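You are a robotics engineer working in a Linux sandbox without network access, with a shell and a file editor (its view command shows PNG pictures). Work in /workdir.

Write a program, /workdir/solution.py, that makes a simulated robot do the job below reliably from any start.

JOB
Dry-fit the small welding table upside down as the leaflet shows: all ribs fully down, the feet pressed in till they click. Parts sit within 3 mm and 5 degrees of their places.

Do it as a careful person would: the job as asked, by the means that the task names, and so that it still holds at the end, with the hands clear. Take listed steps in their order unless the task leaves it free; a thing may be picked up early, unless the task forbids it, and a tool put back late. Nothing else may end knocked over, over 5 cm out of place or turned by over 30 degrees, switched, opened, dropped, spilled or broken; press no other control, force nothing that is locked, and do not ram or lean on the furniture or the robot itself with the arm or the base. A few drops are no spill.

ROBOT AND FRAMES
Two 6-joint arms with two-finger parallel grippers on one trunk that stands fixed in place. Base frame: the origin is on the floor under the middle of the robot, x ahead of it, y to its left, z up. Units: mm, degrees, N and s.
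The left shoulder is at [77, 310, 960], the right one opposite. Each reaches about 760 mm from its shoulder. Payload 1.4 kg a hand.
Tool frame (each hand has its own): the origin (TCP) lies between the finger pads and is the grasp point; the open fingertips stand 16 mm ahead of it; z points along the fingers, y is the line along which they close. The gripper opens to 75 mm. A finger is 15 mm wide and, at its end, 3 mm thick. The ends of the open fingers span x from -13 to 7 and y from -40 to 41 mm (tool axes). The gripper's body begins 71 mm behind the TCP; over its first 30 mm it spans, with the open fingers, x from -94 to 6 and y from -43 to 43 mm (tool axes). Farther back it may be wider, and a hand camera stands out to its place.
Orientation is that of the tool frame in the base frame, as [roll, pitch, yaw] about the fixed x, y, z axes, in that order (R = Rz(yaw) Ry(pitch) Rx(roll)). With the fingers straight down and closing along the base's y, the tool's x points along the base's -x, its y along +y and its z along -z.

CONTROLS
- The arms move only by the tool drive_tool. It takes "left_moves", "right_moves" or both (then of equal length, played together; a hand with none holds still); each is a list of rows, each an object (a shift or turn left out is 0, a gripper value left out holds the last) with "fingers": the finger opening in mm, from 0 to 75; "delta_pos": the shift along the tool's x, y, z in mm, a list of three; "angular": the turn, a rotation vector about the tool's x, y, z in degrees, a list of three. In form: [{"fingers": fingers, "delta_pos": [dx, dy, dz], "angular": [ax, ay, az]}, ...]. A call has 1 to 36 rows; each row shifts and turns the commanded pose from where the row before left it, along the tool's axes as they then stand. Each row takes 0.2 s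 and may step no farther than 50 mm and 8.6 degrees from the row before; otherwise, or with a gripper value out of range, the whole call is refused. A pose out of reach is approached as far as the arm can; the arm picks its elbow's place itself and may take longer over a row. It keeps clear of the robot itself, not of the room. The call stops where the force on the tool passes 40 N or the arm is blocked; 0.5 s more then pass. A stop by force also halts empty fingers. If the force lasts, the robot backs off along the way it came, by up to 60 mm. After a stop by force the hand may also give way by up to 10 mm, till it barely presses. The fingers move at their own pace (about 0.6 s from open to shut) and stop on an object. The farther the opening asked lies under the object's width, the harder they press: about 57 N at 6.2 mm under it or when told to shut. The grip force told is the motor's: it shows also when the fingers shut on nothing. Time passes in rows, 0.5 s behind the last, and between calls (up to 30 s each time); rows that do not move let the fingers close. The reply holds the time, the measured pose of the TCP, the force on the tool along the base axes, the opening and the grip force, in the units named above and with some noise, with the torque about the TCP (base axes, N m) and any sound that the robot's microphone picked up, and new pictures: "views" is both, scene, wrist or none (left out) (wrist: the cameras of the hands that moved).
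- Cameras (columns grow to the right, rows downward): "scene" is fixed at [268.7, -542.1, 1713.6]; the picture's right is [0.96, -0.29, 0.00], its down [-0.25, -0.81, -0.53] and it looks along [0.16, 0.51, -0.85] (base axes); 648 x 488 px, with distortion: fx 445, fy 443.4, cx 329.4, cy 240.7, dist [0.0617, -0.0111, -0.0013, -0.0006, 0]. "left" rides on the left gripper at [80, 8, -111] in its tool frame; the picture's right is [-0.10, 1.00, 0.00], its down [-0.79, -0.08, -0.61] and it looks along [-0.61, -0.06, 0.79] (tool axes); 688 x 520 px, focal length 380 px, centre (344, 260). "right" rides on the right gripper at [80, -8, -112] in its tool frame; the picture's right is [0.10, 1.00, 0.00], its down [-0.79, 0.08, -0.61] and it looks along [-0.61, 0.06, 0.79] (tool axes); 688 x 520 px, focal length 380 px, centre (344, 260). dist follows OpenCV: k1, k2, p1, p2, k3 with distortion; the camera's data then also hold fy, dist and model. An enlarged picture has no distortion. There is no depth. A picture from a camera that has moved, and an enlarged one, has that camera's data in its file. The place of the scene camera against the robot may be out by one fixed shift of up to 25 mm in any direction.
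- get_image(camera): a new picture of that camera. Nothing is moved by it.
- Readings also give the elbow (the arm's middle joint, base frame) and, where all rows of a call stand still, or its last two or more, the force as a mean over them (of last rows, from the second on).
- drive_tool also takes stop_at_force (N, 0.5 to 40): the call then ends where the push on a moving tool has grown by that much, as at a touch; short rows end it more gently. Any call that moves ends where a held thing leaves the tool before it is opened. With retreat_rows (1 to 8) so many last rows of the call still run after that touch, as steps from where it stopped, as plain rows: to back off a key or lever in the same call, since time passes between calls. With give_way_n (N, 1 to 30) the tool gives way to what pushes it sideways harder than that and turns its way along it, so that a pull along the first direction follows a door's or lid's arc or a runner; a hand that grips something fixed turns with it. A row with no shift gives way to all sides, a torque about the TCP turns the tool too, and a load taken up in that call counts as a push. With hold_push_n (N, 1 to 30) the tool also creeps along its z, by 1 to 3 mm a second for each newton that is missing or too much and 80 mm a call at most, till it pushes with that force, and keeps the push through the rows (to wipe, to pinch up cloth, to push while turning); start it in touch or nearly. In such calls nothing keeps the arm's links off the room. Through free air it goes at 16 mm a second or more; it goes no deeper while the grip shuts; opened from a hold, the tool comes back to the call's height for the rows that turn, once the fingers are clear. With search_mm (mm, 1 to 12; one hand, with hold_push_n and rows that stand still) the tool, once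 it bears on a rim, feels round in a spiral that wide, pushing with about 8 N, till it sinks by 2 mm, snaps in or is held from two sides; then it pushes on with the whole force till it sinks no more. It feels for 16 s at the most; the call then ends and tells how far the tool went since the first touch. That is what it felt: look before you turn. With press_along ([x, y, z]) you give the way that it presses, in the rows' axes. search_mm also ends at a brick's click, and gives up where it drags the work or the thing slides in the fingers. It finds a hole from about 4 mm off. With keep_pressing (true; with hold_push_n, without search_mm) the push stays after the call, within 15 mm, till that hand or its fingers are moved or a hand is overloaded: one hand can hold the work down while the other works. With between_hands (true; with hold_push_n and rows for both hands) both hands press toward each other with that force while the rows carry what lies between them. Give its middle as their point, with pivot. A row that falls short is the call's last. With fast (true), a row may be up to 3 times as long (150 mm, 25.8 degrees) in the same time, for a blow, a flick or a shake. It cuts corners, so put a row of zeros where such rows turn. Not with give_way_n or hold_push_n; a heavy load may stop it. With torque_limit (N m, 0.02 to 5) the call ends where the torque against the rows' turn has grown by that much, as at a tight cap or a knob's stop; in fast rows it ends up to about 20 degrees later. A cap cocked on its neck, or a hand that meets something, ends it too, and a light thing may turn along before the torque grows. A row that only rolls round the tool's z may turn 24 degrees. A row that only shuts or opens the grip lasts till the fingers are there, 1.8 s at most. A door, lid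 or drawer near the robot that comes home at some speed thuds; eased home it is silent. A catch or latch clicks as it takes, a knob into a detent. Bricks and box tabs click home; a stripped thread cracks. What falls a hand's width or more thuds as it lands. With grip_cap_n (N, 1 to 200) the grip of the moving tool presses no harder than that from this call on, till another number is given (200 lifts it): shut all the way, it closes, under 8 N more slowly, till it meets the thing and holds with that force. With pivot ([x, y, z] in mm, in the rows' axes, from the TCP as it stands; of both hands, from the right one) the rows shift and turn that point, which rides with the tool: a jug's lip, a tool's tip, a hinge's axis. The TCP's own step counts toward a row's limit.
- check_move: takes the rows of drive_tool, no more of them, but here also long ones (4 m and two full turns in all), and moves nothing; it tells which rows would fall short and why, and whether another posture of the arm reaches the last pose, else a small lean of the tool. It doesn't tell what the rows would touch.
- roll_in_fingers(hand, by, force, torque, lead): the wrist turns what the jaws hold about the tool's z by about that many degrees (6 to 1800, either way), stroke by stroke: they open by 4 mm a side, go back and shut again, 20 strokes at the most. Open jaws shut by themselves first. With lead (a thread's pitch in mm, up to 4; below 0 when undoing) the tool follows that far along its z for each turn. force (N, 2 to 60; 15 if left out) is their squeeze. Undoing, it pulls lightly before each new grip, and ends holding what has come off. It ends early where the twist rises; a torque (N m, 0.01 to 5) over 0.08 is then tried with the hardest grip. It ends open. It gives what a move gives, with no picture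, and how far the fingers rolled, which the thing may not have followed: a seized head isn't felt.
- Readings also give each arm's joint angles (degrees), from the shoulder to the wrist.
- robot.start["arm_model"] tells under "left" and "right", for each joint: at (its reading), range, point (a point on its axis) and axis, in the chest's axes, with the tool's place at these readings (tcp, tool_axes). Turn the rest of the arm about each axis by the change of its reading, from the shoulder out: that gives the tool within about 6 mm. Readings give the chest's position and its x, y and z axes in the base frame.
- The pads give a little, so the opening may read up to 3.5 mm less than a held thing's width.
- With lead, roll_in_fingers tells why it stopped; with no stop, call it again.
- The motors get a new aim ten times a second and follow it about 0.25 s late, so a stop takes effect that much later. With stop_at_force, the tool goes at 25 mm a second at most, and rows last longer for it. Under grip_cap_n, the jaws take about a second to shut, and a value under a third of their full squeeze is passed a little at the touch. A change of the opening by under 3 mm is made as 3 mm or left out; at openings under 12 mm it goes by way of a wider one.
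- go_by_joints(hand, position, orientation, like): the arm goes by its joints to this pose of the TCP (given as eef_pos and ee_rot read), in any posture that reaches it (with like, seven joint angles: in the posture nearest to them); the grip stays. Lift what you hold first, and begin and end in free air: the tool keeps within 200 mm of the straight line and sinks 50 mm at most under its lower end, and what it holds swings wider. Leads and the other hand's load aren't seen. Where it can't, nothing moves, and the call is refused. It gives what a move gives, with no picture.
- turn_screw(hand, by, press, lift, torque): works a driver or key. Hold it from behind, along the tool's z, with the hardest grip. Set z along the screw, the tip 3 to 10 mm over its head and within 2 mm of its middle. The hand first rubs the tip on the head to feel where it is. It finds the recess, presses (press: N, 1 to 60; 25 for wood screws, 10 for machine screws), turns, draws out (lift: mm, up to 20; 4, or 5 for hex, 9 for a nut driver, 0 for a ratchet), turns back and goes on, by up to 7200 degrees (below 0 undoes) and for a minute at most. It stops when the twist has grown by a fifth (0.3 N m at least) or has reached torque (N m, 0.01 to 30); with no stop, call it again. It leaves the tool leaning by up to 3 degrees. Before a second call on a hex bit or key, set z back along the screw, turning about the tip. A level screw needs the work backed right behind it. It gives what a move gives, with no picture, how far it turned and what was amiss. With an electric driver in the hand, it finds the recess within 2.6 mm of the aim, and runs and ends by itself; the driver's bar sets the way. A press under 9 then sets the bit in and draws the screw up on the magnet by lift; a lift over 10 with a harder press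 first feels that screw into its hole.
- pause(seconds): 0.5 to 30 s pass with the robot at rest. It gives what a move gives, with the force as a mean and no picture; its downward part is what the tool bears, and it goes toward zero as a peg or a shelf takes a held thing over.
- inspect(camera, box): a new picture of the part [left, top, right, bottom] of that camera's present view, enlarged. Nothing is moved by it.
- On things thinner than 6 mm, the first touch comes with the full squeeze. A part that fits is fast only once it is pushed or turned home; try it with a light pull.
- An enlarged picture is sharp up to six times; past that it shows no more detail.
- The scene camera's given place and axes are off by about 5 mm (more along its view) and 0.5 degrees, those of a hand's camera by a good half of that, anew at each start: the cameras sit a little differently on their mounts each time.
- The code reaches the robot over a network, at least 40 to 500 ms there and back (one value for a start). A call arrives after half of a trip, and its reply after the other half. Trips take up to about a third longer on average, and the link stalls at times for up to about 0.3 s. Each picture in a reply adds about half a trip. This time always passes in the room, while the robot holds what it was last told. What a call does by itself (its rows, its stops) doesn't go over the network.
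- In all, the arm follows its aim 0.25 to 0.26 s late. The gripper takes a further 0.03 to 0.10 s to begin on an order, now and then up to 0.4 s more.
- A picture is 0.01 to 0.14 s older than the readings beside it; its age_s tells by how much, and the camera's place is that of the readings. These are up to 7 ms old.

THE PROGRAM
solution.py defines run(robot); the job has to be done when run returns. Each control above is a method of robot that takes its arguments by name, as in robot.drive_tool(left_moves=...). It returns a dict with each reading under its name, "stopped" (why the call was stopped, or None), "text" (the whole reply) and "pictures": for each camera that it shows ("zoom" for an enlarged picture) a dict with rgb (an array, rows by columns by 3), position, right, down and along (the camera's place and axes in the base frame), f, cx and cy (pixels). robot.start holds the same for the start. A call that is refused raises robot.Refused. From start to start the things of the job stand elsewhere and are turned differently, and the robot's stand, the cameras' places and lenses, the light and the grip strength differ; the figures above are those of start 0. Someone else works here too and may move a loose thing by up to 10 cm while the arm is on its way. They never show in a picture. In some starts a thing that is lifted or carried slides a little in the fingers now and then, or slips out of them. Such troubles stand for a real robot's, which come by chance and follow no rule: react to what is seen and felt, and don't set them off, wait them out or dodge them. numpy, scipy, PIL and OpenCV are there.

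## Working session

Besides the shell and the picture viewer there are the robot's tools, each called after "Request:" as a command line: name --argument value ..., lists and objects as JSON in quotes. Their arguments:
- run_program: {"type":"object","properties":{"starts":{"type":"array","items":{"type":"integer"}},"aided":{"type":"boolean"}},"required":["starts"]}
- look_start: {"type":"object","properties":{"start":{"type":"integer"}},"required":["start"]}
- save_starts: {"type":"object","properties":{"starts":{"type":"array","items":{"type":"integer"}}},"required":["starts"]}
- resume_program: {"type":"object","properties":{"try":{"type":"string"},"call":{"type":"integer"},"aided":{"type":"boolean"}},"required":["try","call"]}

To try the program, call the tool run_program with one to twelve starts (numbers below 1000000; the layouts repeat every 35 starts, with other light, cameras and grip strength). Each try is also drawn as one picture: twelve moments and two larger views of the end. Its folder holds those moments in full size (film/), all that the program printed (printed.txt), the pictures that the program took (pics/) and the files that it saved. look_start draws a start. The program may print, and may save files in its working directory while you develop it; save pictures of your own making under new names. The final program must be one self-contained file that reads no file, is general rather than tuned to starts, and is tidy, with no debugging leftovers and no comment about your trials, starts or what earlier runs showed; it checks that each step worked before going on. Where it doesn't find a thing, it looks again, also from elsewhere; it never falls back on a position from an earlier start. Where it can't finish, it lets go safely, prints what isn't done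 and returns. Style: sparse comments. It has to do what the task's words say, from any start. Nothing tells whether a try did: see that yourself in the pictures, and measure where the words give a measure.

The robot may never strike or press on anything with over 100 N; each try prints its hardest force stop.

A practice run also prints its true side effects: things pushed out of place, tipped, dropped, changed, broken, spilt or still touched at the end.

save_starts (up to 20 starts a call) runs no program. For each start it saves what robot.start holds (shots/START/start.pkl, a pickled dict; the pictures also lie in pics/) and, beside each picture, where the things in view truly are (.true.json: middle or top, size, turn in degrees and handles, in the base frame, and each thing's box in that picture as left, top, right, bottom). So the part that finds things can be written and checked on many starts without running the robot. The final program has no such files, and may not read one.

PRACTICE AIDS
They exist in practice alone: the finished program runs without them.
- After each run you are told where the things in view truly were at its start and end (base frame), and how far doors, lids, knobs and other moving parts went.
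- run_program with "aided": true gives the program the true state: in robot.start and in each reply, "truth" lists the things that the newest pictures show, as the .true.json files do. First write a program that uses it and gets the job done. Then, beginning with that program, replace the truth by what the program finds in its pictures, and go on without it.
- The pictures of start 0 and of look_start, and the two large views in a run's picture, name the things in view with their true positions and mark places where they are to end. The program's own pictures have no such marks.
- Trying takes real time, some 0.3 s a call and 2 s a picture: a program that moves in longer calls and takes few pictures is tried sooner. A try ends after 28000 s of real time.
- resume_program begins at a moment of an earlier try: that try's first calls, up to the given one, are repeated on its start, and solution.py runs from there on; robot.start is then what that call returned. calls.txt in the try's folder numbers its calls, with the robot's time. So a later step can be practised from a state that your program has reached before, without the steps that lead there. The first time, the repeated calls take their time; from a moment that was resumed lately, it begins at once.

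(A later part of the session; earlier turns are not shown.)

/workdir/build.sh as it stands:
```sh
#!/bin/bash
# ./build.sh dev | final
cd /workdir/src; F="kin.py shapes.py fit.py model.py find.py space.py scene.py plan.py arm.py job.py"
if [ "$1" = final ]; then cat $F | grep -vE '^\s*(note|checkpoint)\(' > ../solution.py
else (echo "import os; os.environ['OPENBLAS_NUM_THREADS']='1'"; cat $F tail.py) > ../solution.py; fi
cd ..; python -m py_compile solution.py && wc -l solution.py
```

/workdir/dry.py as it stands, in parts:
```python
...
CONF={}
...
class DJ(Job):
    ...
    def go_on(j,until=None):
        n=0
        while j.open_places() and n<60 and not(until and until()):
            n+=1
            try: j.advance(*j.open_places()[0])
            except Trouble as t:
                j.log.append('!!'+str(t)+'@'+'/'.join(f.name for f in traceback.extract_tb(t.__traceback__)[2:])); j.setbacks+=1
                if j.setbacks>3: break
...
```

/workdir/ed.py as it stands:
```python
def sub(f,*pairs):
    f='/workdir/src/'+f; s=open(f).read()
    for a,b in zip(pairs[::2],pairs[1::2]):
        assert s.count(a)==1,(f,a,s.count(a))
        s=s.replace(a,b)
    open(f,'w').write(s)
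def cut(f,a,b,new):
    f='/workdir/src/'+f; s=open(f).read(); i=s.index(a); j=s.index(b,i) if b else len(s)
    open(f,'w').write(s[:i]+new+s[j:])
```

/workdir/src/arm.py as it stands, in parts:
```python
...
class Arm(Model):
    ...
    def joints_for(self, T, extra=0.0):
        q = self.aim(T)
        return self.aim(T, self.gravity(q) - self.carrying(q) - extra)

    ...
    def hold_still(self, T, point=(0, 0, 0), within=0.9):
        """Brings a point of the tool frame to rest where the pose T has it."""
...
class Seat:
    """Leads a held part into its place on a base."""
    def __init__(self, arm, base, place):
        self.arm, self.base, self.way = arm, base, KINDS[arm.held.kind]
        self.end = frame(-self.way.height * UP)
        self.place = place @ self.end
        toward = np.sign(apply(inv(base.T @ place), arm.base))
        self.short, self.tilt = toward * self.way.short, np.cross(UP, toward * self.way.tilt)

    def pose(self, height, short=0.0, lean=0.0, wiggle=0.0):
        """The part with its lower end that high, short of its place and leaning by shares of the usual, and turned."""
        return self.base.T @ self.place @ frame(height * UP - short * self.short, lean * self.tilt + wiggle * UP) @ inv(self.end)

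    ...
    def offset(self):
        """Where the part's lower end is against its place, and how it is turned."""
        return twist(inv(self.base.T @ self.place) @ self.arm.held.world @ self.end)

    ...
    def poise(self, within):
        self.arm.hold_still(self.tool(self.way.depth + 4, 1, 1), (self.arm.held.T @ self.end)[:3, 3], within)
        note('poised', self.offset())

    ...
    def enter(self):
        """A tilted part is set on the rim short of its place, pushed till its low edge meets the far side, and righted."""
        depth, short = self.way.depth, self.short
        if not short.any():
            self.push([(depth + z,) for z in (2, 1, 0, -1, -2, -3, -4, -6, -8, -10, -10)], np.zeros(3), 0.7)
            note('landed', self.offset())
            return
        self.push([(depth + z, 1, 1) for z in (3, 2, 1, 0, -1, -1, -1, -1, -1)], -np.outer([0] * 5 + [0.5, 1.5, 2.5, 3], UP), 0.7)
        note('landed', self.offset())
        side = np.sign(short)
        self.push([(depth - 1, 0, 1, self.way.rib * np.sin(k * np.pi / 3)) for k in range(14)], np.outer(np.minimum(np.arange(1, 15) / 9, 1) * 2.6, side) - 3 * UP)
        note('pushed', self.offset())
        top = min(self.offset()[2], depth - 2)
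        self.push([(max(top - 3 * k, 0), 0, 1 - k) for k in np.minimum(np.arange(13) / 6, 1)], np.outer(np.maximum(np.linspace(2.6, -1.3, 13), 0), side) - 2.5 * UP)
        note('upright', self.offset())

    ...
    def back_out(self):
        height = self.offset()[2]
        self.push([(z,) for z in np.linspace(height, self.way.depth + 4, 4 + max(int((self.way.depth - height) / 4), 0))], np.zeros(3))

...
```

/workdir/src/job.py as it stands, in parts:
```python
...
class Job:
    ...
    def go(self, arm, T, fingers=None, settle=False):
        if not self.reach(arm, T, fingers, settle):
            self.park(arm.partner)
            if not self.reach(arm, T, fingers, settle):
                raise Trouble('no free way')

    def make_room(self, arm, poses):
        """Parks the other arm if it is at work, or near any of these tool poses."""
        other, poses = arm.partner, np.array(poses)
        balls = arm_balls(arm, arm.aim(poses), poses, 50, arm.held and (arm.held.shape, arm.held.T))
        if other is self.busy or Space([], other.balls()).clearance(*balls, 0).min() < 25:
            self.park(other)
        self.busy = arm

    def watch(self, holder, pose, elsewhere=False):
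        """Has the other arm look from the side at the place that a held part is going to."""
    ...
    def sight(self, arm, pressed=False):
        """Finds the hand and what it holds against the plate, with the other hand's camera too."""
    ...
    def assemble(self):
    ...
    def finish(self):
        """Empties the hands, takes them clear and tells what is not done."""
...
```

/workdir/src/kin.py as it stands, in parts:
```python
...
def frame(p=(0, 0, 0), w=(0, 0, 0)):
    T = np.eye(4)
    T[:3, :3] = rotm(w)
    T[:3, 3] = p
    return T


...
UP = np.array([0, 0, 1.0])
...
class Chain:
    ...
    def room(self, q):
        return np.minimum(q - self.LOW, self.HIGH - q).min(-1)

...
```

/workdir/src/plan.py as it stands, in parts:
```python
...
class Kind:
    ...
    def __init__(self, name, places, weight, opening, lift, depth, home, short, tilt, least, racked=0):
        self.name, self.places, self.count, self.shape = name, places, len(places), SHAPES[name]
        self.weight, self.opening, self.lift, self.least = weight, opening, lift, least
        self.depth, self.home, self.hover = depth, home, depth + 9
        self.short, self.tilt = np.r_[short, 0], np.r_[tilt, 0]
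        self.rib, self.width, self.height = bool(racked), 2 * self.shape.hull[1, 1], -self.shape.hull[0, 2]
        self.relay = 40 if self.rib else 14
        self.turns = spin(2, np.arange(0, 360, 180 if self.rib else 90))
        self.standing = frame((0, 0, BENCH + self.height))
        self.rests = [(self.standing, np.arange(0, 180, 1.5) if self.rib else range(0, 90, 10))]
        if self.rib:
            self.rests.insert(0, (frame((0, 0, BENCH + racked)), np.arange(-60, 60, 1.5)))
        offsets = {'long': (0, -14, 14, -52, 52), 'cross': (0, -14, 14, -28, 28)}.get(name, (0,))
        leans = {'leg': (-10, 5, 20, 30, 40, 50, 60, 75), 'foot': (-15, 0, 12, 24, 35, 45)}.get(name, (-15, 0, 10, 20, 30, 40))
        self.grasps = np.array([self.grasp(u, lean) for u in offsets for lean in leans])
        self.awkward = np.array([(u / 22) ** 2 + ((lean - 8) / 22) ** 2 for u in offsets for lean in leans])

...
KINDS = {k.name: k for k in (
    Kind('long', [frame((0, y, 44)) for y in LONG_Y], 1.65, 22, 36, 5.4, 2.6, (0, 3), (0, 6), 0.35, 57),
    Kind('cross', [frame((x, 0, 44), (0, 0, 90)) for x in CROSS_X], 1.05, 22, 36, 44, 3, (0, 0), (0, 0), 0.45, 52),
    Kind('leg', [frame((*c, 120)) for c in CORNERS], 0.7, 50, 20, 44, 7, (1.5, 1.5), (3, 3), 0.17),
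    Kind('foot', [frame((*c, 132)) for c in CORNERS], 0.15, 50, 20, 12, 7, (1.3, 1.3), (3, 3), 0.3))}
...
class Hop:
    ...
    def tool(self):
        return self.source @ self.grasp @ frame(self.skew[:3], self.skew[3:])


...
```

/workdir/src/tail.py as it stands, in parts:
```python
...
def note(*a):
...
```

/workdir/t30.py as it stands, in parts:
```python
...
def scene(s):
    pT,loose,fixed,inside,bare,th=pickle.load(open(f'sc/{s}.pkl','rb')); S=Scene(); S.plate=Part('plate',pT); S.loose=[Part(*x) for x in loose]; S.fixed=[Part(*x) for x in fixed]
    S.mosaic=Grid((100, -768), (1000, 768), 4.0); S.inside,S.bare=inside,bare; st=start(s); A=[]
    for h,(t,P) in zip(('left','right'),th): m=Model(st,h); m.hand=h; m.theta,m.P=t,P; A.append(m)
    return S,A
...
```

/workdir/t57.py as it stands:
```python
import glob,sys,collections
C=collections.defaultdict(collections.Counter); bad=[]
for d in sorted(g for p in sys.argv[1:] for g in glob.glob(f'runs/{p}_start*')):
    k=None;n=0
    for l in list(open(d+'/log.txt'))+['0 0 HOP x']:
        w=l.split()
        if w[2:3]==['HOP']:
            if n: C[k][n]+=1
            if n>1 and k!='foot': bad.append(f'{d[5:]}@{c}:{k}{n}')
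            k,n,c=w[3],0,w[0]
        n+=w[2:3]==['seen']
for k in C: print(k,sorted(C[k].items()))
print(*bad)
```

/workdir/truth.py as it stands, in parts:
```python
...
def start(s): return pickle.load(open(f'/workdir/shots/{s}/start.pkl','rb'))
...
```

```bash
cd /workdir; python - <<'E'
from ed import *
sub('plan.py',"        self.short, self.tilt = np.r_[short, 0], np.r_[tilt, 0]\n","        self.short, self.tilt = np.r_[short, 0], np.r_[tilt, 0]\n        self.shove, self.load = 2.6, 3\n")
sub('arm.py',"self.arm.hold_still(self.tool(self.way.depth + 4, 1, 1),","self.arm.hold_still(self.tool(self.above, 1, 1),",
"""        self.short, self.tilt = toward * self.way.short, np.cross(UP, toward * self.way.tilt)
""","""        self.short, self.tilt = toward * self.way.short, np.cross(UP, toward * self.way.tilt)
        self.above = self.way.depth + 4 + self.way.tilt[0] / 4
""",
"depth, short = self.way.depth, self.short","depth, short, shove, load = self.way.depth, self.short, self.way.shove, self.way.load",
"-np.outer([0] * 5 + [0.5, 1.5, 2.5, 3], UP), 0.7)","-np.outer([0] * 5 + [0.2, 0.5, 0.8, 1], load * UP), 0.7)",
"1) * 2.6, side) - 3 * UP)","1) * shove, side) - load * UP)",
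"np.linspace(2.6, -1.3, 13)","np.linspace(shove, -shove / 2, 13)",
"np.linspace(height, self.way.depth + 4, 4","np.linspace(height, self.above, 4")
E
cat > src/exp_enter.py <<'E'
def inject(robot):
    rng = np.random.default_rng(int(abs(robot.start['left_eef_pos'][0] * 1000)) + CONF.get('seed', 0))
    insert = Job.insert
    def use(way, p):
        way.tilt, way.short, way.shove, way.load = np.r_[p[0], p[0], 0], np.r_[p[1], p[1], 0], p[2], p[3]
    def trials(self, arm, place):
        part, plate, way = arm.held, self.scene.plate, KINDS[arm.held.kind]
        sets = CONF['sets'].get(part.kind)
        if sets and not hasattr(part, 'tried'):
            part.tried = True
            seat = Seat(arm, plate, place)
            self.make_room(arm, [seat.tool(0), seat.tool(way.hover + 20)])
            above = seat.tool(way.hover + 20)
            self.go(arm, above if arm.room(arm.joints_for(above)) > 6 else seat.tool(way.hover - 2), settle=True)
            self.watch(arm, seat.pose(0)); self.sight(arm)
            try:
                for n, i in enumerate(np.concatenate([rng.permutation(len(sets)) for _ in range(CONF['rounds'])])):
                    use(way, sets[i])
                    err = rng.normal(size=3) * (1, 1, .6)
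                    seat = Seat(arm, plate, place @ frame((*err[:2], 0), (0, 0, err[2])))
                    if n % 2 == 0:
                        seat.poise(2); self.sight(arm)
                    seat.poise(1.2)
                    seat.enter()
                    note('TRIAL', part.kind, i, seat.offset()[2], err * np.r_[np.sign(seat.short[:2]), 1], np.degrees(np.arccos(-seat.tool(0)[2, 2])))
                    seat.back_out()
            finally:
                use(way, sets[CONF['use'][part.kind]])
        insert(self, arm, place)
    Job.insert = trials


def experiment(robot, job=None):
    inject(robot)
    job = job or Job(robot)
    job.assemble(); job.finish()
E
cat > conf.json <<'E'
{"most":4,"exp":"/workdir/src/exp_enter.py","rounds":2,"use":{"foot":1,"leg":0},
"sets":{"foot":[[3,1.3,2.6,3],[7,2.5,3.5,2.5],[7,2.5,2.6,1.8],[5,2,3.5,2.5]],"leg":[[3,1.5,2.6,3],[5,2.5,3.2,3],[4,2,3.5,2]]}}
E
./build.sh dev; python - <<'E'
import dry
from dry import *
KINDS['foot'].tilt=np.r_[7,7,0.]; KINDS['leg'].tilt=np.r_[5,5,0.]
for s in (0,1,2,3,4,5):
    j=DJ(s,np.random.default_rng(s)); j.go_on(); print(s,' '.join(j.log))
E
```

```text
2390 solution.py
0 slide[-60.   0.]-45 l4 l4 l5 l5 r6 r6 r9 r7 r5 r6 l8 l11 l3 l4 r13 r7 r6 r5
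1 l12 l9 l4 l4 r5 r4 r20 r9 r3 r3 r7 l8 l5 l3 r7 r11 r4 l15
2 l5 l6 l10 l14 r4 r4 r7 r6 r3 r3 r12 r17 l4 l8 r9 r6 r5 r9
3 slide[-40. -30.]-30 l4 l4 l5 l6 r4 r4 r6 r5 r4 r4 l9 l13 l3 l6 r10 r6 r6 lR26> l5
4 slide[-120.   30.]0 l4 l4 l5 l6 r4 r3 r7 r5 r3 r3 l6 r12 l15 l> r3 r9 r6 r7 r9
5 slide[-100.  -30.]-45 l4 l4 l6 l8 r6 r6 r14 r10 r6 r6 l9 l17 l19 l> r3 l13 r7 r5 r4
```

Request:
run_program --starts '[46,49,64,65,67,68,69,70,71,73,74,75]' --aided true

```text
start 46: the program ran to its end; ended at 2841 s after 1068 calls; force stops 0; side effects: none; picture: runs/037_start46/film.png
truly, at the start (base frame, mm): slotted table plate middle [436.0, -95.0, 743.0], turned 76.0 degrees; long tabbed rib middle [454.0, 224.0, 773.0], turned -1.0 degrees; long tabbed rib middle [453.0, 188.0, 773.0], turned -1.0 degrees; long tabbed rib middle [453.0, 152.0, 773.0], turned -1.0 degrees; long tabbed rib middle [453.0, 116.0, 773.0], turned -1.0 degrees; short cross rib middle [518.0, -316.0, 770.0], turned 10.0 degrees; short cross rib middle [524.0, -352.0, 770.0], turned 10.0 degrees; short cross rib middle [531.0, -387.0, 770.0], turned 10.0 degrees; short cross rib middle [537.0, -422.0, 770.0], turned 10.0 degrees; short cross rib middle [543.0, -458.0, 770.0], turned 10.0 degrees; short cross rib middle [550.0, -493.0, 770.0], turned 10.0 degrees; square tube leg middle [321.0, 316.0, 800.0], turned -25.0 degrees; square tube leg middle [447.0, 311.0, 800.0], turned -148.0 degrees; square tube leg middle [517.0, 329.0, 800.0], turned 141.0 degrees; square tube leg middle [629.0, 286.0, 800.0], turned 176.0 degrees; push-in foot middle [290.0, -318.0, 752.0], turned -93.0 degrees
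truly, at the end (base frame, mm): slotted table plate middle [331.0, -87.0, 743.0], turned 89.0 degrees; long tabbed rib middle [416.0, -88.0, 765.0], turned -91.0 degrees; long tabbed rib middle [380.0, -87.0, 765.0], turned -91.0 degrees; long tabbed rib middle [282.0, -86.0, 765.0], turned -91.0 degrees; long tabbed rib middle [246.0, -86.0, 765.0], turned -91.0 degrees; short cross rib middle [330.0, -120.0, 768.0], turned 0.0 degrees; short cross rib middle [331.0, -54.0, 768.0], turned -1.0 degrees; short cross rib middle [329.0, -222.0, 768.0], turned 0.0 degrees; short cross rib middle [329.0, -186.0, 768.0], turned 0.0 degrees; short cross rib middle [332.0, 12.0, 768.0], turned -1.0 degrees; short cross rib middle [332.0, 48.0, 768.0], turned -1.0 degrees; square tube leg middle [399.0, 30.0, 806.0], turned -91.0 degrees; square tube leg middle [397.0, -205.0, 806.0], turned 89.0 degrees; square tube leg middle [262.0, -203.0, 806.0], turned 90.0 degrees; square tube leg middle [265.0, 31.0, 806.0], turned 88.0 degrees; push-in foot middle [262.0, -203.0, 866.0], turned 180.0 degrees
The table is dry-fitted.

start 49: the program ran to its end; ended at 2759 s after 1057 calls; force stops 0; side effects: none; picture: runs/037_start49/film.png
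truly, at the start (base frame, mm): slotted table plate middle [502.0, 6.0, 743.0], turned 95.0 degrees; long tabbed rib middle [479.0, 315.0, 773.0], turned -6.0 degrees; long tabbed rib middle [475.0, 279.0, 773.0], turned -6.0 degrees; long tabbed rib middle [471.0, 243.0, 773.0], turned -6.0 degrees; long tabbed rib middle [468.0, 207.0, 773.0], turned -6.0 degrees; short cross rib middle [483.0, -194.0, 770.0], turned 7.0 degrees; short cross rib middle [487.0, -229.0, 770.0], turned 7.0 degrees; short cross rib middle [492.0, -265.0, 770.0], turned 7.0 degrees; short cross rib middle [497.0, -301.0, 770.0], turned 7.0 degrees; short cross rib middle [501.0, -336.0, 770.0], turned 7.0 degrees; short cross rib middle [506.0, -372.0, 770.0], turned 7.0 degrees; square tube leg middle [662.0, 309.0, 800.0], turned -10.0 degrees; square tube leg middle [530.0, 414.0, 800.0], turned -24.0 degrees; square tube leg middle [340.0, 385.0, 800.0], turned 42.0 degrees; square tube leg middle [404.0, 406.0, 800.0], turned 171.0 degrees; push-in foot middle [348.0, -514.0, 752.0], turned 76.0 degrees
truly, at the end (base frame, mm): slotted table plate middle [362.0, 5.0, 743.0], turned 94.0 degrees; long tabbed rib middle [277.0, -1.0, 765.0], turned -86.0 degrees; long tabbed rib middle [312.0, 1.0, 765.0], turned -86.0 degrees; long tabbed rib middle [446.0, 11.0, 765.0], turned -86.0 degrees; long tabbed rib middle [411.0, 8.0, 765.0], turned -86.0 degrees; short cross rib middle [359.0, 38.0, 768.0], turned 4.0 degrees; short cross rib middle [364.0, -28.0, 768.0], turned 4.0 degrees; short cross rib middle [371.0, -130.0, 768.0], turned 4.0 degrees; short cross rib middle [368.0, -94.0, 768.0], turned 4.0 degrees; short cross rib middle [354.0, 104.0, 768.0], turned 4.0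 degrees; short cross rib middle [352.0, 140.0, 768.0], turned 4.0 degrees; square tube leg middle [286.0, 117.0, 806.0], turned -86.0 degrees; square tube leg middle [437.0, -107.0, 806.0], turned -86.0 degrees; square tube leg middle [420.0, 126.0, 806.0], turned 4.0 degrees; square tube leg middle [303.0, -116.0, 806.0], turned 94.0 degrees; push-in foot middle [420.0, 126.0, 866.0], turned -86.0 degrees
The table is dry-fitted.

start 64: the program ran to its end; ended at 2733 s after 1026 calls; force stops 0; side effects: none; picture: runs/037_start64/film.png
truly, at the start (base frame, mm): slotted table plate middle [483.0, -3.0, 743.0], turned -82.0 degrees; long tabbed rib middle [374.0, 328.0, 773.0], turned 8.0 degrees; long tabbed rib middle [379.0, 292.0, 773.0], turned 8.0 degrees; long tabbed rib middle [384.0, 257.0, 773.0], turned 8.0 degrees; long tabbed rib middle [389.0, 221.0, 773.0], turned 8.0 degrees; short cross rib middle [525.0, -235.0, 770.0], turned -12.0 degrees; short cross rib middle [517.0, -271.0, 770.0], turned -12.0 degrees; short cross rib middle [510.0, -306.0, 770.0], turned -12.0 degrees; short cross rib middle [503.0, -341.0, 770.0], turned -12.0 degrees; short cross rib middle [495.0, -376.0, 770.0], turned -12.0 degrees; short cross rib middle [488.0, -411.0, 770.0], turned -12.0 degrees; square tube leg middle [452.0, 405.0, 800.0], turned 7.0 degrees; square tube leg middle [365.0, 474.0, 800.0], turned 82.0 degrees; square tube leg middle [552.0, 393.0, 800.0], turned 90.0 degrees; square tube leg middle [531.0, 472.0, 800.0], turned -87.0 degrees; push-in foot middle [277.0, -23.0, 752.0], turned -163.0 degrees
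truly, at the end (base frame, mm): slotted table plate middle [475.0, 0.0, 743.0], turned -83.0 degrees; long tabbed rib middle [390.0, -12.0, 765.0], turned -83.0 degrees; long tabbed rib middle [426.0, -7.0, 765.0], turned -83.0 degrees; long tabbed rib middle [524.0, 6.0, 765.0], turned -83.0 degrees; long tabbed rib middle [559.0, 11.0, 765.0], turned -83.0 degrees; short cross rib middle [457.0, 134.0, 768.0], turned 7.0 degrees; short cross rib middle [462.0, 98.0, 768.0], turned 8.0 degrees; short cross rib middle [487.0, -99.0, 768.0], turned 8.0 degrees; short cross rib middle [492.0, -134.0, 768.0], turned 8.0 degrees; short cross rib middle [479.0, -33.0, 768.0], turned 7.0 degrees; short cross rib middle [470.0, 32.0, 768.0], turned 7.0 degrees; square tube leg middle [526.0, 124.0, 806.0], turned 8.0 degrees; square tube leg middle [556.0, -108.0, 806.0], turned -83.0 degrees; square tube leg middle [393.0, 107.0, 806.0], turned 98.0 degrees; square tube leg middle [423.0, -125.0, 806.0], turned -173.0 degrees; push-in foot middle [556.0, -108.0, 866.0], turned 98.0 degrees
The table is dry-fitted.

start 65: the program ran to its end; ended at 2923 s after 1073 calls; force stops 0; side effects: none; picture: runs/037_start65/film.png
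truly, at the start (base frame, mm): slotted table plate middle [480.0, 26.0, 743.0], turned -91.0 degrees; long tabbed rib middle [385.0, 406.0, 773.0], turned 8.0 degrees; long tabbed rib middle [391.0, 370.0, 773.0], turned 8.0 degrees; long tabbed rib middle [396.0, 335.0, 773.0], turned 8.0 degrees; long tabbed rib middle [401.0, 299.0, 773.0], turned 8.0 degrees; short cross rib middle [519.0, -178.0, 770.0], turned 12.0 degrees; short cross rib middle [527.0, -214.0, 770.0], turned 12.0 degrees; short cross rib middle [534.0, -249.0, 770.0], turned 12.0 degrees; short cross rib middle [542.0, -284.0, 770.0], turned 12.0 degrees; short cross rib middle [549.0, -319.0, 770.0], turned 12.0 degrees; short cross rib middle [556.0, -355.0, 770.0], turned 12.0 degrees; square tube leg middle [282.0, 142.0, 800.0], turned 39.0 degrees; square tube leg middle [365.0, 539.0, 800.0], turned 66.0 degrees; square tube leg middle [637.0, 266.0, 800.0], turned -102.0 degrees; square tube leg middle [558.0, 242.0, 800.0], turned -84.0 degrees; push-in foot middle [285.0, -185.0, 752.0], turned 16.0 degrees
truly, at the end (base frame, mm): slotted table plate middle [469.0, 29.0, 743.0], turned -81.0 degrees; long tabbed rib middle [518.0, 37.0, 765.0], turned -81.0 degrees; long tabbed rib middle [421.0, 20.0, 765.0], turned -81.0 degrees; long tabbed rib middle [385.0, 15.0, 765.0], turned -81.0 degrees; long tabbed rib middle [553.0, 43.0, 765.0], turned -81.0 degrees; short cross rib middle [474.0, -4.0, 768.0], turned 10.0 degrees; short cross rib middle [464.0, 61.0, 768.0], turned 10.0 degrees; short cross rib middle [491.0, -104.0, 768.0], turned 10.0 degrees; short cross rib middle [485.0, -69.0, 768.0], turned 10.0 degrees; short cross rib middle [453.0, 127.0, 768.0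], turned 10.0 degrees; short cross rib middle [447.0, 162.0, 768.0], turned -171.0 degrees; square tube leg middle [555.0, -76.0, 806.0], turned 10.0 degrees; square tube leg middle [516.0, 155.0, 806.0], turned 10.0 degrees; square tube leg middle [384.0, 133.0, 806.0], turned -81.0 degrees; square tube leg middle [422.0, -98.0, 806.0], turned -171.0 degrees; push-in foot middle [422.0, -98.0, 866.0], turned -80.0 degrees
The table is dry-fitted.

start 67: the program ran to its end; ended at 2644 s after 1011 calls; force stops 0; side effects: none; picture: runs/037_start67/film.png
truly, at the start (base frame, mm): slotted table plate middle [451.0, -72.0, 743.0], turned -88.0 degrees; long tabbed rib middle [372.0, 275.0, 773.0], turned 2.0 degrees; long tabbed rib middle [373.0, 239.0, 773.0], turned 2.0 degrees; long tabbed rib middle [374.0, 203.0, 773.0], turned 2.0 degrees; long tabbed rib middle [375.0, 167.0, 773.0], turned 2.0 degrees; short cross rib middle [447.0, -279.0, 770.0], turned 4.0 degrees; short cross rib middle [449.0, -315.0, 770.0], turned 4.0 degrees; short cross rib middle [451.0, -351.0, 770.0], turned 4.0 degrees; short cross rib middle [453.0, -386.0, 770.0], turned 4.0 degrees; short cross rib middle [456.0, -422.0, 770.0], turned 4.0 degrees; short cross rib middle [458.0, -458.0, 770.0], turned 4.0 degrees; square tube leg middle [399.0, 339.0, 800.0], turned 167.0 degrees; square tube leg middle [279.0, 342.0, 800.0], turned 45.0 degrees; square tube leg middle [298.0, 426.0, 800.0], turned 34.0 degrees; square tube leg middle [509.0, 426.0, 800.0], turned 137.0 degrees; push-in foot middle [390.0, -589.0, 752.0], turned -168.0 degrees
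truly, at the end (base frame, mm): slotted table plate middle [443.0, -71.0, 743.0], turned -89.0 degrees; long tabbed rib middle [358.0, -73.0, 765.0], turned -88.0 degrees; long tabbed rib middle [394.0, -72.0, 765.0], turned -88.0 degrees; long tabbed rib middle [492.0, -70.0, 765.0], turned -88.0 degrees; long tabbed rib middle [528.0, -69.0, 765.0], turned 92.0 degrees; short cross rib middle [443.0, -104.0, 768.0], turned 2.0 degrees; short cross rib middle [442.0, -38.0, 768.0], turned 2.0 degrees; short cross rib middle [446.0, -206.0, 768.0], turned 2.0 degrees; short cross rib middle [445.0, -170.0, 768.0], turned 2.0 degrees; short cross rib middle [440.0, 28.0, 768.0], turned 2.0 degrees; short cross rib middle [439.0, 64.0, 768.0], turned 1.0 degrees; square tube leg middle [507.0, 48.0, 806.0], turned -178.0 degrees; square tube leg middle [513.0, -186.0, 806.0], turned 2.0 degrees; square tube leg middle [372.0, 44.0, 806.0], turned 1.0 degrees; square tube leg middle [379.0, -190.0, 806.0], turned 2.0 degrees; push-in foot middle [372.0, 44.0, 866.0], turned 1.0 degrees
The table is dry-fitted.

start 68: the program ran to its end; ended at 2816 s after 1082 calls; force stops 0; side effects: none; picture: runs/037_start68/film.png
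truly, at the start (base frame, mm): slotted table plate middle [376.0, -98.0, 743.0], turned -139.0 degrees; long tabbed rib middle [425.0, 235.0, 773.0], turned 1.0 degrees; long tabbed rib middle [426.0, 199.0, 773.0], turned 1.0 degrees; long tabbed rib middle [426.0, 163.0, 773.0], turned 1.0 degrees; long tabbed rib middle [427.0, 127.0, 773.0], turned 1.0 degrees; short cross rib middle [510.0, -337.0, 770.0], turned -3.0 degrees; short cross rib middle [509.0, -373.0, 770.0], turned -3.0 degrees; short cross rib middle [507.0, -409.0, 770.0], turned -3.0 degrees; short cross rib middle [505.0, -445.0, 770.0], turned -3.0 degrees; short cross rib middle [504.0, -481.0, 770.0], turned -3.0 degrees; short cross rib middle [502.0, -517.0, 770.0], turned -3.0 degrees; square tube leg middle [234.0, 189.0, 800.0], turned -69.0 degrees; square tube leg middle [547.0, 318.0, 800.0], turned -176.0 degrees; square tube leg middle [308.0, 300.0, 800.0], turned 0.0 degrees; square tube leg middle [604.0, 16.0, 800.0], turned 54.0 degrees; push-in foot middle [365.0, -438.0, 752.0], turned 31.0 degrees
truly, at the end (base frame, mm): slotted table plate middle [338.0, -70.0, 743.0], turned -96.0 degrees; long tabbed rib middle [386.0, -74.0, 765.0], turned -96.0 degrees; long tabbed rib middle [288.0, -65.0, 765.0], turned -96.0 degrees; long tabbed rib middle [253.0, -61.0, 765.0], turned -96.0 degrees; long tabbed rib middle [422.0, -78.0, 765.0], turned -96.0 degrees; short cross rib middle [341.0, -37.0, 768.0], turned -6.0 degrees; short cross rib middle [334.0, -102.0, 768.0], turned -6.0 degrees; short cross rib middle [351.0, 65.0, 768.0], turned -6.0 degrees; short cross rib middle [347.0, 29.0, 768.0], turned -6.0 degrees; short cross rib middle [327.0, -168.0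, 768.0], turned -6.0 degrees; short cross rib middle [324.0, -204.0, 768.0], turned -5.0 degrees; square tube leg middle [416.0, 40.0, 806.0], turned -96.0 degrees; square tube leg middle [259.0, -180.0, 806.0], turned 85.0 degrees; square tube leg middle [282.0, 53.0, 806.0], turned -6.0 degrees; square tube leg middle [392.0, -193.0, 806.0], turned 84.0 degrees; push-in foot middle [392.0, -193.0, 866.0], turned 84.0 degrees
The table is dry-fitted.

start 69: the program ran to its end; ended at 2779 s after 1024 calls; force stops 0; side effects: none; picture: runs/037_start69/film.png
truly, at the start (base frame, mm): slotted table plate middle [426.0, -41.0, 743.0], turned -89.0 degrees; long tabbed rib middle [387.0, 267.0, 773.0], turned -6.0 degrees; long tabbed rib middle [383.0, 231.0, 773.0], turned -6.0 degrees; long tabbed rib middle [379.0, 195.0, 773.0], turned -6.0 degrees; long tabbed rib middle [375.0, 160.0, 773.0], turned -6.0 degrees; short cross rib middle [484.0, -271.0, 770.0], turned 16.0 degrees; short cross rib middle [494.0, -306.0, 770.0], turned 16.0 degrees; short cross rib middle [503.0, -341.0, 770.0], turned 16.0 degrees; short cross rib middle [513.0, -375.0, 770.0], turned 16.0 degrees; short cross rib middle [523.0, -410.0, 770.0], turned 16.0 degrees; short cross rib middle [532.0, -445.0, 770.0], turned 16.0 degrees; square tube leg middle [434.0, 351.0, 800.0], turned 108.0 degrees; square tube leg middle [483.0, 414.0, 800.0], turned -84.0 degrees; square tube leg middle [383.0, 371.0, 800.0], turned 97.0 degrees; square tube leg middle [607.0, 288.0, 800.0], turned -82.0 degrees; push-in foot middle [275.0, -480.0, 752.0], turned -1.0 degrees
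truly, at the end (base frame, mm): slotted table plate middle [423.0, -40.0, 743.0], turned -89.0 degrees; long tabbed rib middle [373.0, -41.0, 765.0], turned -89.0 degrees; long tabbed rib middle [337.0, -42.0, 765.0], turned -89.0 degrees; long tabbed rib middle [472.0, -39.0, 765.0], turned -89.0 degrees; long tabbed rib middle [507.0, -38.0, 765.0], turned -89.0 degrees; short cross rib middle [422.0, -7.0, 768.0], turned 1.0 degrees; short cross rib middle [423.0, -73.0, 768.0], turned 1.0 degrees; short cross rib middle [420.0, 95.0, 768.0], turned 1.0 degrees; short cross rib middle [420.0, 59.0, 768.0], turned 1.0 degrees; short cross rib middle [424.0, -139.0, 768.0], turned 1.0 degrees; short cross rib middle [425.0, -175.0, 768.0], turned 1.0 degrees; square tube leg middle [353.0, 75.0, 806.0], turned 91.0 degrees; square tube leg middle [358.0, -158.0, 806.0], turned -179.0 degrees; square tube leg middle [487.0, 78.0, 806.0], turned 91.0 degrees; square tube leg middle [491.0, -156.0, 806.0], turned -179.0 degrees; push-in foot middle [491.0, -156.0, 866.0], turned 91.0 degrees
The table is dry-fitted.

start 70: the program ran to its end; ended at 2861 s after 1083 calls; force stops 0; side effects: none; picture: runs/037_start70/film.png
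truly, at the start (base frame, mm): slotted table plate middle [494.0, -7.0, 743.0], turned -159.0 degrees; long tabbed rib middle [504.0, 297.0, 773.0], turned -3.0 degrees; long tabbed rib middle [502.0, 261.0, 773.0], turned -3.0 degrees; long tabbed rib middle [500.0, 225.0, 773.0], turned -3.0 degrees; long tabbed rib middle [498.0, 189.0, 773.0], turned -3.0 degrees; short cross rib middle [567.0, -210.0, 770.0], turned -1.0 degrees; short cross rib middle [567.0, -246.0, 770.0], turned -1.0 degrees; short cross rib middle [566.0, -282.0, 770.0], turned -1.0 degrees; short cross rib middle [566.0, -318.0, 770.0], turned -1.0 degrees; short cross rib middle [566.0, -354.0, 770.0], turned -1.0 degrees; short cross rib middle [565.0, -390.0, 770.0], turned -1.0 degrees; square tube leg middle [540.0, 405.0, 800.0], turned -153.0 degrees; square tube leg middle [402.0, 399.0, 800.0], turned 58.0 degrees; square tube leg middle [448.0, 510.0, 800.0], turned 64.0 degrees; square tube leg middle [390.0, 496.0, 800.0], turned 113.0 degrees; push-in foot middle [343.0, -293.0, 752.0], turned -155.0 degrees
truly, at the end (base frame, mm): slotted table plate middle [429.0, -33.0, 743.0], turned 173.0 degrees; long tabbed rib middle [440.0, 51.0, 765.0], turned -7.0 degrees; long tabbed rib middle [435.0, 15.0, 765.0], turned -7.0 degrees; long tabbed rib middle [423.0, -82.0, 765.0], turned -7.0 degrees; long tabbed rib middle [419.0, -118.0, 765.0], turned -7.0 degrees; short cross rib middle [295.0, -17.0, 768.0], turned 83.0 degrees; short cross rib middle [331.0, -22.0, 768.0], turned 83.0 degrees; short cross rib middle [462.0, -38.0, 768.0], turned 83.0 degrees; short cross rib middle [397.0, -30.0, 768.0], turned 83.0 degrees; short cross rib middle [563.0, -51.0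, 768.0], turned 83.0 degrees; short cross rib middle [528.0, -46.0, 768.0], turned 83.0 degrees; square tube leg middle [537.0, -115.0, 806.0], turned 173.0 degrees; square tube leg middle [554.0, 18.0, 806.0], turned -7.0 degrees; square tube leg middle [304.0, -86.0, 806.0], turned -97.0 degrees; square tube leg middle [321.0, 48.0, 806.0], turned 83.0 degrees; push-in foot middle [321.0, 48.0, 866.0], turned -7.0 degrees
The table is dry-fitted.

start 71: the program ran to its end; ended at 2753 s after 1075 calls; force stops 0; side effects: none; picture: runs/037_start71/film.png
truly, at the start (base frame, mm): slotted table plate middle [421.0, -62.0, 743.0], turned -176.0 degrees; long tabbed rib middle [423.0, 329.0, 773.0], turned -8.0 degrees; long tabbed rib middle [418.0, 293.0, 773.0], turned -8.0 degrees; long tabbed rib middle [414.0, 257.0, 773.0], turned -8.0 degrees; long tabbed rib middle [409.0, 221.0, 773.0], turned -8.0 degrees; short cross rib middle [417.0, -214.0, 770.0], turned 2.0 degrees; short cross rib middle [419.0, -250.0, 770.0], turned 2.0 degrees; short cross rib middle [420.0, -286.0, 770.0], turned 2.0 degrees; short cross rib middle [421.0, -322.0, 770.0], turned 2.0 degrees; short cross rib middle [423.0, -357.0, 770.0], turned 2.0 degrees; short cross rib middle [424.0, -393.0, 770.0], turned 2.0 degrees; square tube leg middle [303.0, 448.0, 800.0], turned -100.0 degrees; square tube leg middle [289.0, 139.0, 800.0], turned -22.0 degrees; square tube leg middle [231.0, 172.0, 800.0], turned -163.0 degrees; square tube leg middle [286.0, 534.0, 800.0], turned -6.0 degrees; push-in foot middle [560.0, -427.0, 752.0], turned 27.0 degrees
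truly, at the end (base frame, mm): slotted table plate middle [416.0, -58.0, 743.0], turned -176.0 degrees; long tabbed rib middle [421.0, -143.0, 765.0], turned 4.0 degrees; long tabbed rib middle [412.0, -9.0, 765.0], turned 4.0 degrees; long tabbed rib middle [410.0, 27.0, 765.0], turned 4.0 degrees; long tabbed rib middle [419.0, -107.0, 765.0], turned 4.0 degrees; short cross rib middle [280.0, -67.0, 768.0], turned 94.0 degrees; short cross rib middle [317.0, -65.0, 768.0], turned 94.0 degrees; short cross rib middle [382.0, -60.0, 768.0], turned 94.0 degrees; short cross rib middle [448.0, -56.0, 768.0], turned 94.0 degrees; short cross rib middle [514.0, -52.0, 768.0], turned 94.0 degrees; short cross rib middle [550.0, -49.0, 768.0], turned 94.0 degrees; square tube leg middle [294.0, 1.0, 806.0], turned -176.0 degrees; square tube leg middle [536.0, -118.0, 806.0], turned -86.0 degrees; square tube leg middle [303.0, -133.0, 806.0], turned 94.0 degrees; square tube leg middle [527.0, 17.0, 806.0], turned 4.0 degrees; push-in foot middle [294.0, 1.0, 866.0], turned -86.0 degrees
The table is dry-fitted.

start 73: the program ran to its end; ended at 2977 s after 1081 calls; force stops 0; side effects: none; picture: runs/037_start73/film.png
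truly, at the start (base frame, mm): slotted table plate middle [438.0, -8.0, 743.0], turned 4.0 degrees; long tabbed rib middle [427.0, 281.0, 773.0], turned 24.0 degrees; long tabbed rib middle [441.0, 248.0, 773.0], turned 24.0 degrees; long tabbed rib middle [456.0, 215.0, 773.0], turned 24.0 degrees; long tabbed rib middle [470.0, 182.0, 773.0], turned 24.0 degrees; short cross rib middle [488.0, -242.0, 770.0], turned -2.0 degrees; short cross rib middle [486.0, -278.0, 770.0], turned -2.0 degrees; short cross rib middle [485.0, -314.0, 770.0], turned -2.0 degrees; short cross rib middle [484.0, -350.0, 770.0], turned -2.0 degrees; short cross rib middle [483.0, -386.0, 770.0], turned -2.0 degrees; short cross rib middle [482.0, -422.0, 770.0], turned -2.0 degrees; square tube leg middle [371.0, 482.0, 800.0], turned 94.0 degrees; square tube leg middle [570.0, 386.0, 800.0], turned 105.0 degrees; square tube leg middle [306.0, 388.0, 800.0], turned 80.0 degrees; square tube leg middle [402.0, 385.0, 800.0], turned -79.0 degrees; push-in foot middle [255.0, -328.0, 752.0], turned 90.0 degrees
truly, at the end (base frame, mm): slotted table plate middle [399.0, -34.0, 743.0], turned -25.0 degrees; long tabbed rib middle [434.0, 43.0, 765.0], turned -25.0 degrees; long tabbed rib middle [420.0, 11.0, 765.0], turned -25.0 degrees; long tabbed rib middle [379.0, -79.0, 765.0], turned -25.0 degrees; long tabbed rib middle [364.0, -111.0, 765.0], turned -25.0 degrees; short cross rib middle [522.0, -90.0, 768.0], turned 65.0 degrees; short cross rib middle [369.0, -20.0, 768.0], turned 65.0 degrees; short cross rib middle [429.0, -47.0, 768.0], turned 65.0 degrees; short cross rib middle [489.0, -75.0, 768.0], turned 65.0 degrees; short cross rib middle [309.0, 8.0, 768.0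], turned 65.0 degrees; short cross rib middle [277.0, 23.0, 768.0], turned 65.0 degrees; square tube leg middle [534.0, -22.0, 806.0], turned 65.0 degrees; square tube leg middle [265.0, -46.0, 806.0], turned 65.0 degrees; square tube leg middle [477.0, -144.0, 806.0], turned -25.0 degrees; square tube leg middle [320.0, 76.0, 806.0], turned -115.0 degrees; push-in foot middle [265.0, -46.0, 866.0], turned 156.0 degrees
The table is dry-fitted.

start 74: the program ran to its end; ended at 2806 s after 1085 calls; force stops 0; side effects: none; picture: runs/037_start74/film.png
truly, at the start (base frame, mm): slotted table plate middle [494.0, -72.0, 743.0], turned 177.0 degrees; long tabbed rib middle [455.0, 216.0, 773.0], turned 0.0 degrees; long tabbed rib middle [455.0, 180.0, 773.0], turned 0.0 degrees; long tabbed rib middle [455.0, 144.0, 773.0], turned 0.0 degrees; long tabbed rib middle [455.0, 108.0, 773.0], turned 0.0 degrees; short cross rib middle [430.0, -296.0, 770.0], turned 2.0 degrees; short cross rib middle [431.0, -332.0, 770.0], turned 2.0 degrees; short cross rib middle [432.0, -368.0, 770.0], turned 2.0 degrees; short cross rib middle [434.0, -404.0, 770.0], turned 2.0 degrees; short cross rib middle [435.0, -440.0, 770.0], turned 2.0 degrees; short cross rib middle [436.0, -476.0, 770.0], turned 2.0 degrees; square tube leg middle [313.0, 286.0, 800.0], turned -13.0 degrees; square tube leg middle [533.0, 355.0, 800.0], turned -132.0 degrees; square tube leg middle [715.0, 167.0, 800.0], turned 160.0 degrees; square tube leg middle [696.0, 279.0, 800.0], turned -135.0 degrees; push-in foot middle [392.0, -232.0, 752.0], turned -98.0 degrees
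truly, at the end (base frame, mm): slotted table plate middle [370.0, -40.0, 743.0], turned 178.0 degrees; long tabbed rib middle [373.0, 45.0, 765.0], turned -2.0 degrees; long tabbed rib middle [372.0, 9.0, 765.0], turned -2.0 degrees; long tabbed rib middle [368.0, -89.0, 765.0], turned -2.0 degrees; long tabbed rib middle [367.0, -125.0, 765.0], turned -2.0 degrees; short cross rib middle [403.0, -42.0, 768.0], turned 88.0 degrees; short cross rib middle [337.0, -39.0, 768.0], turned 88.0 degrees; short cross rib middle [469.0, -44.0, 768.0], turned 88.0 degrees; short cross rib middle [505.0, -45.0, 768.0], turned 88.0 degrees; short cross rib middle [271.0, -37.0, 768.0], turned 88.0 degrees; short cross rib middle [235.0, -35.0, 768.0], turned 88.0 degrees; square tube leg middle [484.0, -112.0, 806.0], turned -92.0 degrees; square tube leg middle [490.0, 22.0, 806.0], turned 178.0 degrees; square tube leg middle [256.0, 31.0, 806.0], turned 88.0 degrees; square tube leg middle [250.0, -103.0, 806.0], turned 178.0 degrees; push-in foot middle [484.0, -112.0, 866.0], turned -92.0 degrees
The table is dry-fitted.

start 75: the program ran to its end; ended at 3414 s after 1120 calls; force stops 0; side effects: none; picture: runs/037_start75/film.png
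truly, at the start (base frame, mm): slotted table plate middle [540.0, 7.0, 743.0], turned 38.0 degrees; long tabbed rib middle [465.0, 335.0, 773.0], turned -2.0 degrees; long tabbed rib middle [464.0, 300.0, 773.0], turned -2.0 degrees; long tabbed rib middle [462.0, 264.0, 773.0], turned -2.0 degrees; long tabbed rib middle [461.0, 228.0, 773.0], turned -2.0 degrees; short cross rib middle [566.0, -242.0, 770.0], turned 8.0 degrees; short cross rib middle [571.0, -277.0, 770.0], turned 8.0 degrees; short cross rib middle [575.0, -313.0, 770.0], turned 8.0 degrees; short cross rib middle [580.0, -349.0, 770.0], turned 8.0 degrees; short cross rib middle [585.0, -384.0, 770.0], turned 8.0 degrees; short cross rib middle [590.0, -420.0, 770.0], turned 8.0 degrees; square tube leg middle [592.0, 417.0, 800.0], turned -130.0 degrees; square tube leg middle [776.0, 294.0, 800.0], turned 97.0 degrees; square tube leg middle [502.0, 446.0, 800.0], turned 15.0 degrees; square tube leg middle [709.0, 399.0, 800.0], turned 153.0 degrees; push-in foot middle [324.0, 136.0, 752.0], turned -30.0 degrees
truly, at the end (base frame, mm): slotted table plate middle [411.0, -19.0, 743.0], turned -4.0 degrees; long tabbed rib middle [414.0, 30.0, 765.0], turned -4.0 degrees; long tabbed rib middle [416.0, 66.0, 765.0], turned -4.0 degrees; long tabbed rib middle [405.0, -104.0, 765.0], turned -4.0 degrees; long tabbed rib middle [407.0, -68.0, 765.0], turned -4.0 degrees; short cross rib middle [443.0, -22.0, 768.0], turned 86.0 degrees; short cross rib middle [378.0, -17.0, 768.0], turned 86.0 degrees; short cross rib middle [545.0, -28.0, 768.0], turned 86.0 degrees; short cross rib middle [510.0, -26.0, 768.0], turned 86.0 degrees; short cross rib middle [312.0, -13.0, 768.0], turned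 86.0 degrees; short cross rib middle [276.0, -11.0, 768.0], turned 86.0 degrees; square tube leg middle [523.0, -94.0, 806.0], turned 176.0 degrees; square tube leg middle [289.0, -79.0, 806.0], turned 177.0 degrees; square tube leg middle [532.0, 40.0, 806.0], turned -4.0 degrees; square tube leg middle [298.0, 55.0, 806.0], turned 86.0 degrees; push-in foot middle [532.0, 40.0, 866.0], turned 86.0 degrees
The table is dry-fitted.
```

```bash
cd /workdir && cat conf.json && ./S 37 && python t57.py 037; cat src/exp_enter.py; wc -l src/*.py
```

```text
{"most":4,"exp":"/workdir/src/exp_enter.py","rounds":2,"use":{"foot":1,"leg":0},
"sets":{"foot":[[3,1.3,2.6,3],[7,2.5,3.5,2.5],[7,2.5,2.6,1.8],[5,2,3.5,2.5]],"leg":[[3,1.5,2.6,3],[5,2.5,3.2,3],[4,2,3.5,2]]}}
46: ins 19 snap 4 hops 18 stops 0  1068 2841 END cpu 77.73
49: ins 19 snap 4 hops 18 stops 0  1057 2759 END cpu 81.56
64: ins 20 snap 4 hops 18 stops 0  1026 2733 END cpu 81.16
65: ins 18 snap 4 hops 19 stops 0  1073 2922 END cpu 80.85
67: ins 18 snap 4 hops 19 stops 0  1011 2644 END cpu 80.58
68: ins 23 snap 4 hops 18 stops 0  1082 2816 END cpu 82.54
69: ins 19 snap 4 hops 18 stops 0  1024 2779 END cpu 81.83
70: ins 20 snap 4 hops 20 stops 0 740:Jammed('a foot does not click') [<FrameSummary 873:Lost foot pick  1083 2861 END cpu 97.44
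71: ins 19 snap 4 hops 18 stops 0 50:('a part was not found') []   1075 2753 END cpu 89.25
73: ins 20 snap 4 hops 20 stops 0 157:Lost long pick  1081 2977 END cpu 115.27
74: ins 20 snap 4 hops 20 stops 0 776:Lost foot pick  1085 2806 END cpu 108.29
75: ins 22 snap 4 hops 19 stops 0  1120 3414 END cpu 82.40
long [(1, 47), (2, 1)]
cross [(1, 68), (2, 4)]
leg [(1, 47), (3, 1)]
foot [(1, 41), (2, 5), (3, 1), (4, 2)]
037_start46@79:long2 037_start64@152:cross2 037_start64@225:cross2 037_start68@186:cross2 037_start69@157:cross2 037_start73@358:leg3
def inject(robot):
    rng = np.random.default_rng(int(abs(robot.start['left_eef_pos'][0] * 1000)) + CONF.get('seed', 0))
    insert = Job.insert
    def use(way, p):
        way.tilt, way.short, way.shove, way.load = np.r_[p[0], p[0], 0], np.r_[p[1], p[1], 0], p[2], p[3]
    def trials(self, arm, place):
        part, plate, way = arm.held, self.scene.plate, KINDS[arm.held.kind]
        sets = CONF['sets'].get(part.kind)
        if sets and not hasattr(part, 'tried'):
            part.tried = True
            seat = Seat(arm, plate, place)
            self.make_room(arm, [seat.tool(0), seat.tool(way.hover + 20)])
            above = seat.tool(way.hover + 20)
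            self.go(arm, above if arm.room(arm.joints_for(above)) > 6 else seat.tool(way.hover - 2), settle=True)
            self.watch(arm, seat.pose(0)); self.sight(arm)
            try:
                for n, i in enumerate(np.concatenate([rng.permutation(len(sets)) for _ in range(CONF['rounds'])])):
                    use(way, sets[i])
                    err = rng.normal(size=3) * (1, 1, .6)
                    seat = Seat(arm, plate, place @ frame((*err[:2], 0), (0, 0, err[2])))
                    if n % 2 == 0:
                        seat.poise(2); self.sight(arm)
                    seat.poise(1.2)
                    seat.enter()
                    note('TRIAL', part.kind, i, seat.offset()[2], err * np.r_[np.sign(seat.short[:2]), 1], np.degrees(np.arccos(-seat.tool(0)[2, 2])))
                    seat.back_out()
            finally:
                use(way, sets[CONF['use'][part.kind]])
        insert(self, arm, place)
    Job.insert = trials


def experiment(robot, job=None):
    inject(robot)
    job = job or Job(robot)
    job.assemble(); job.finish()
   275 src/arm.py
    34 src/exp.py
    34 src/exp_drop.py
    36 src/exp_enter.py
    11 src/exp_old.py
    29 src/exp_slip.py
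   206 src/find.py
   261 src/fit.py
   577 src/job.py
   132 src/kin.py
    87 src/model.py
   322 src/plan.py
   201 src/scene.py
    83 src/shapes.py
   133 src/space.py
   112 src/tail.py
  2533 total
```

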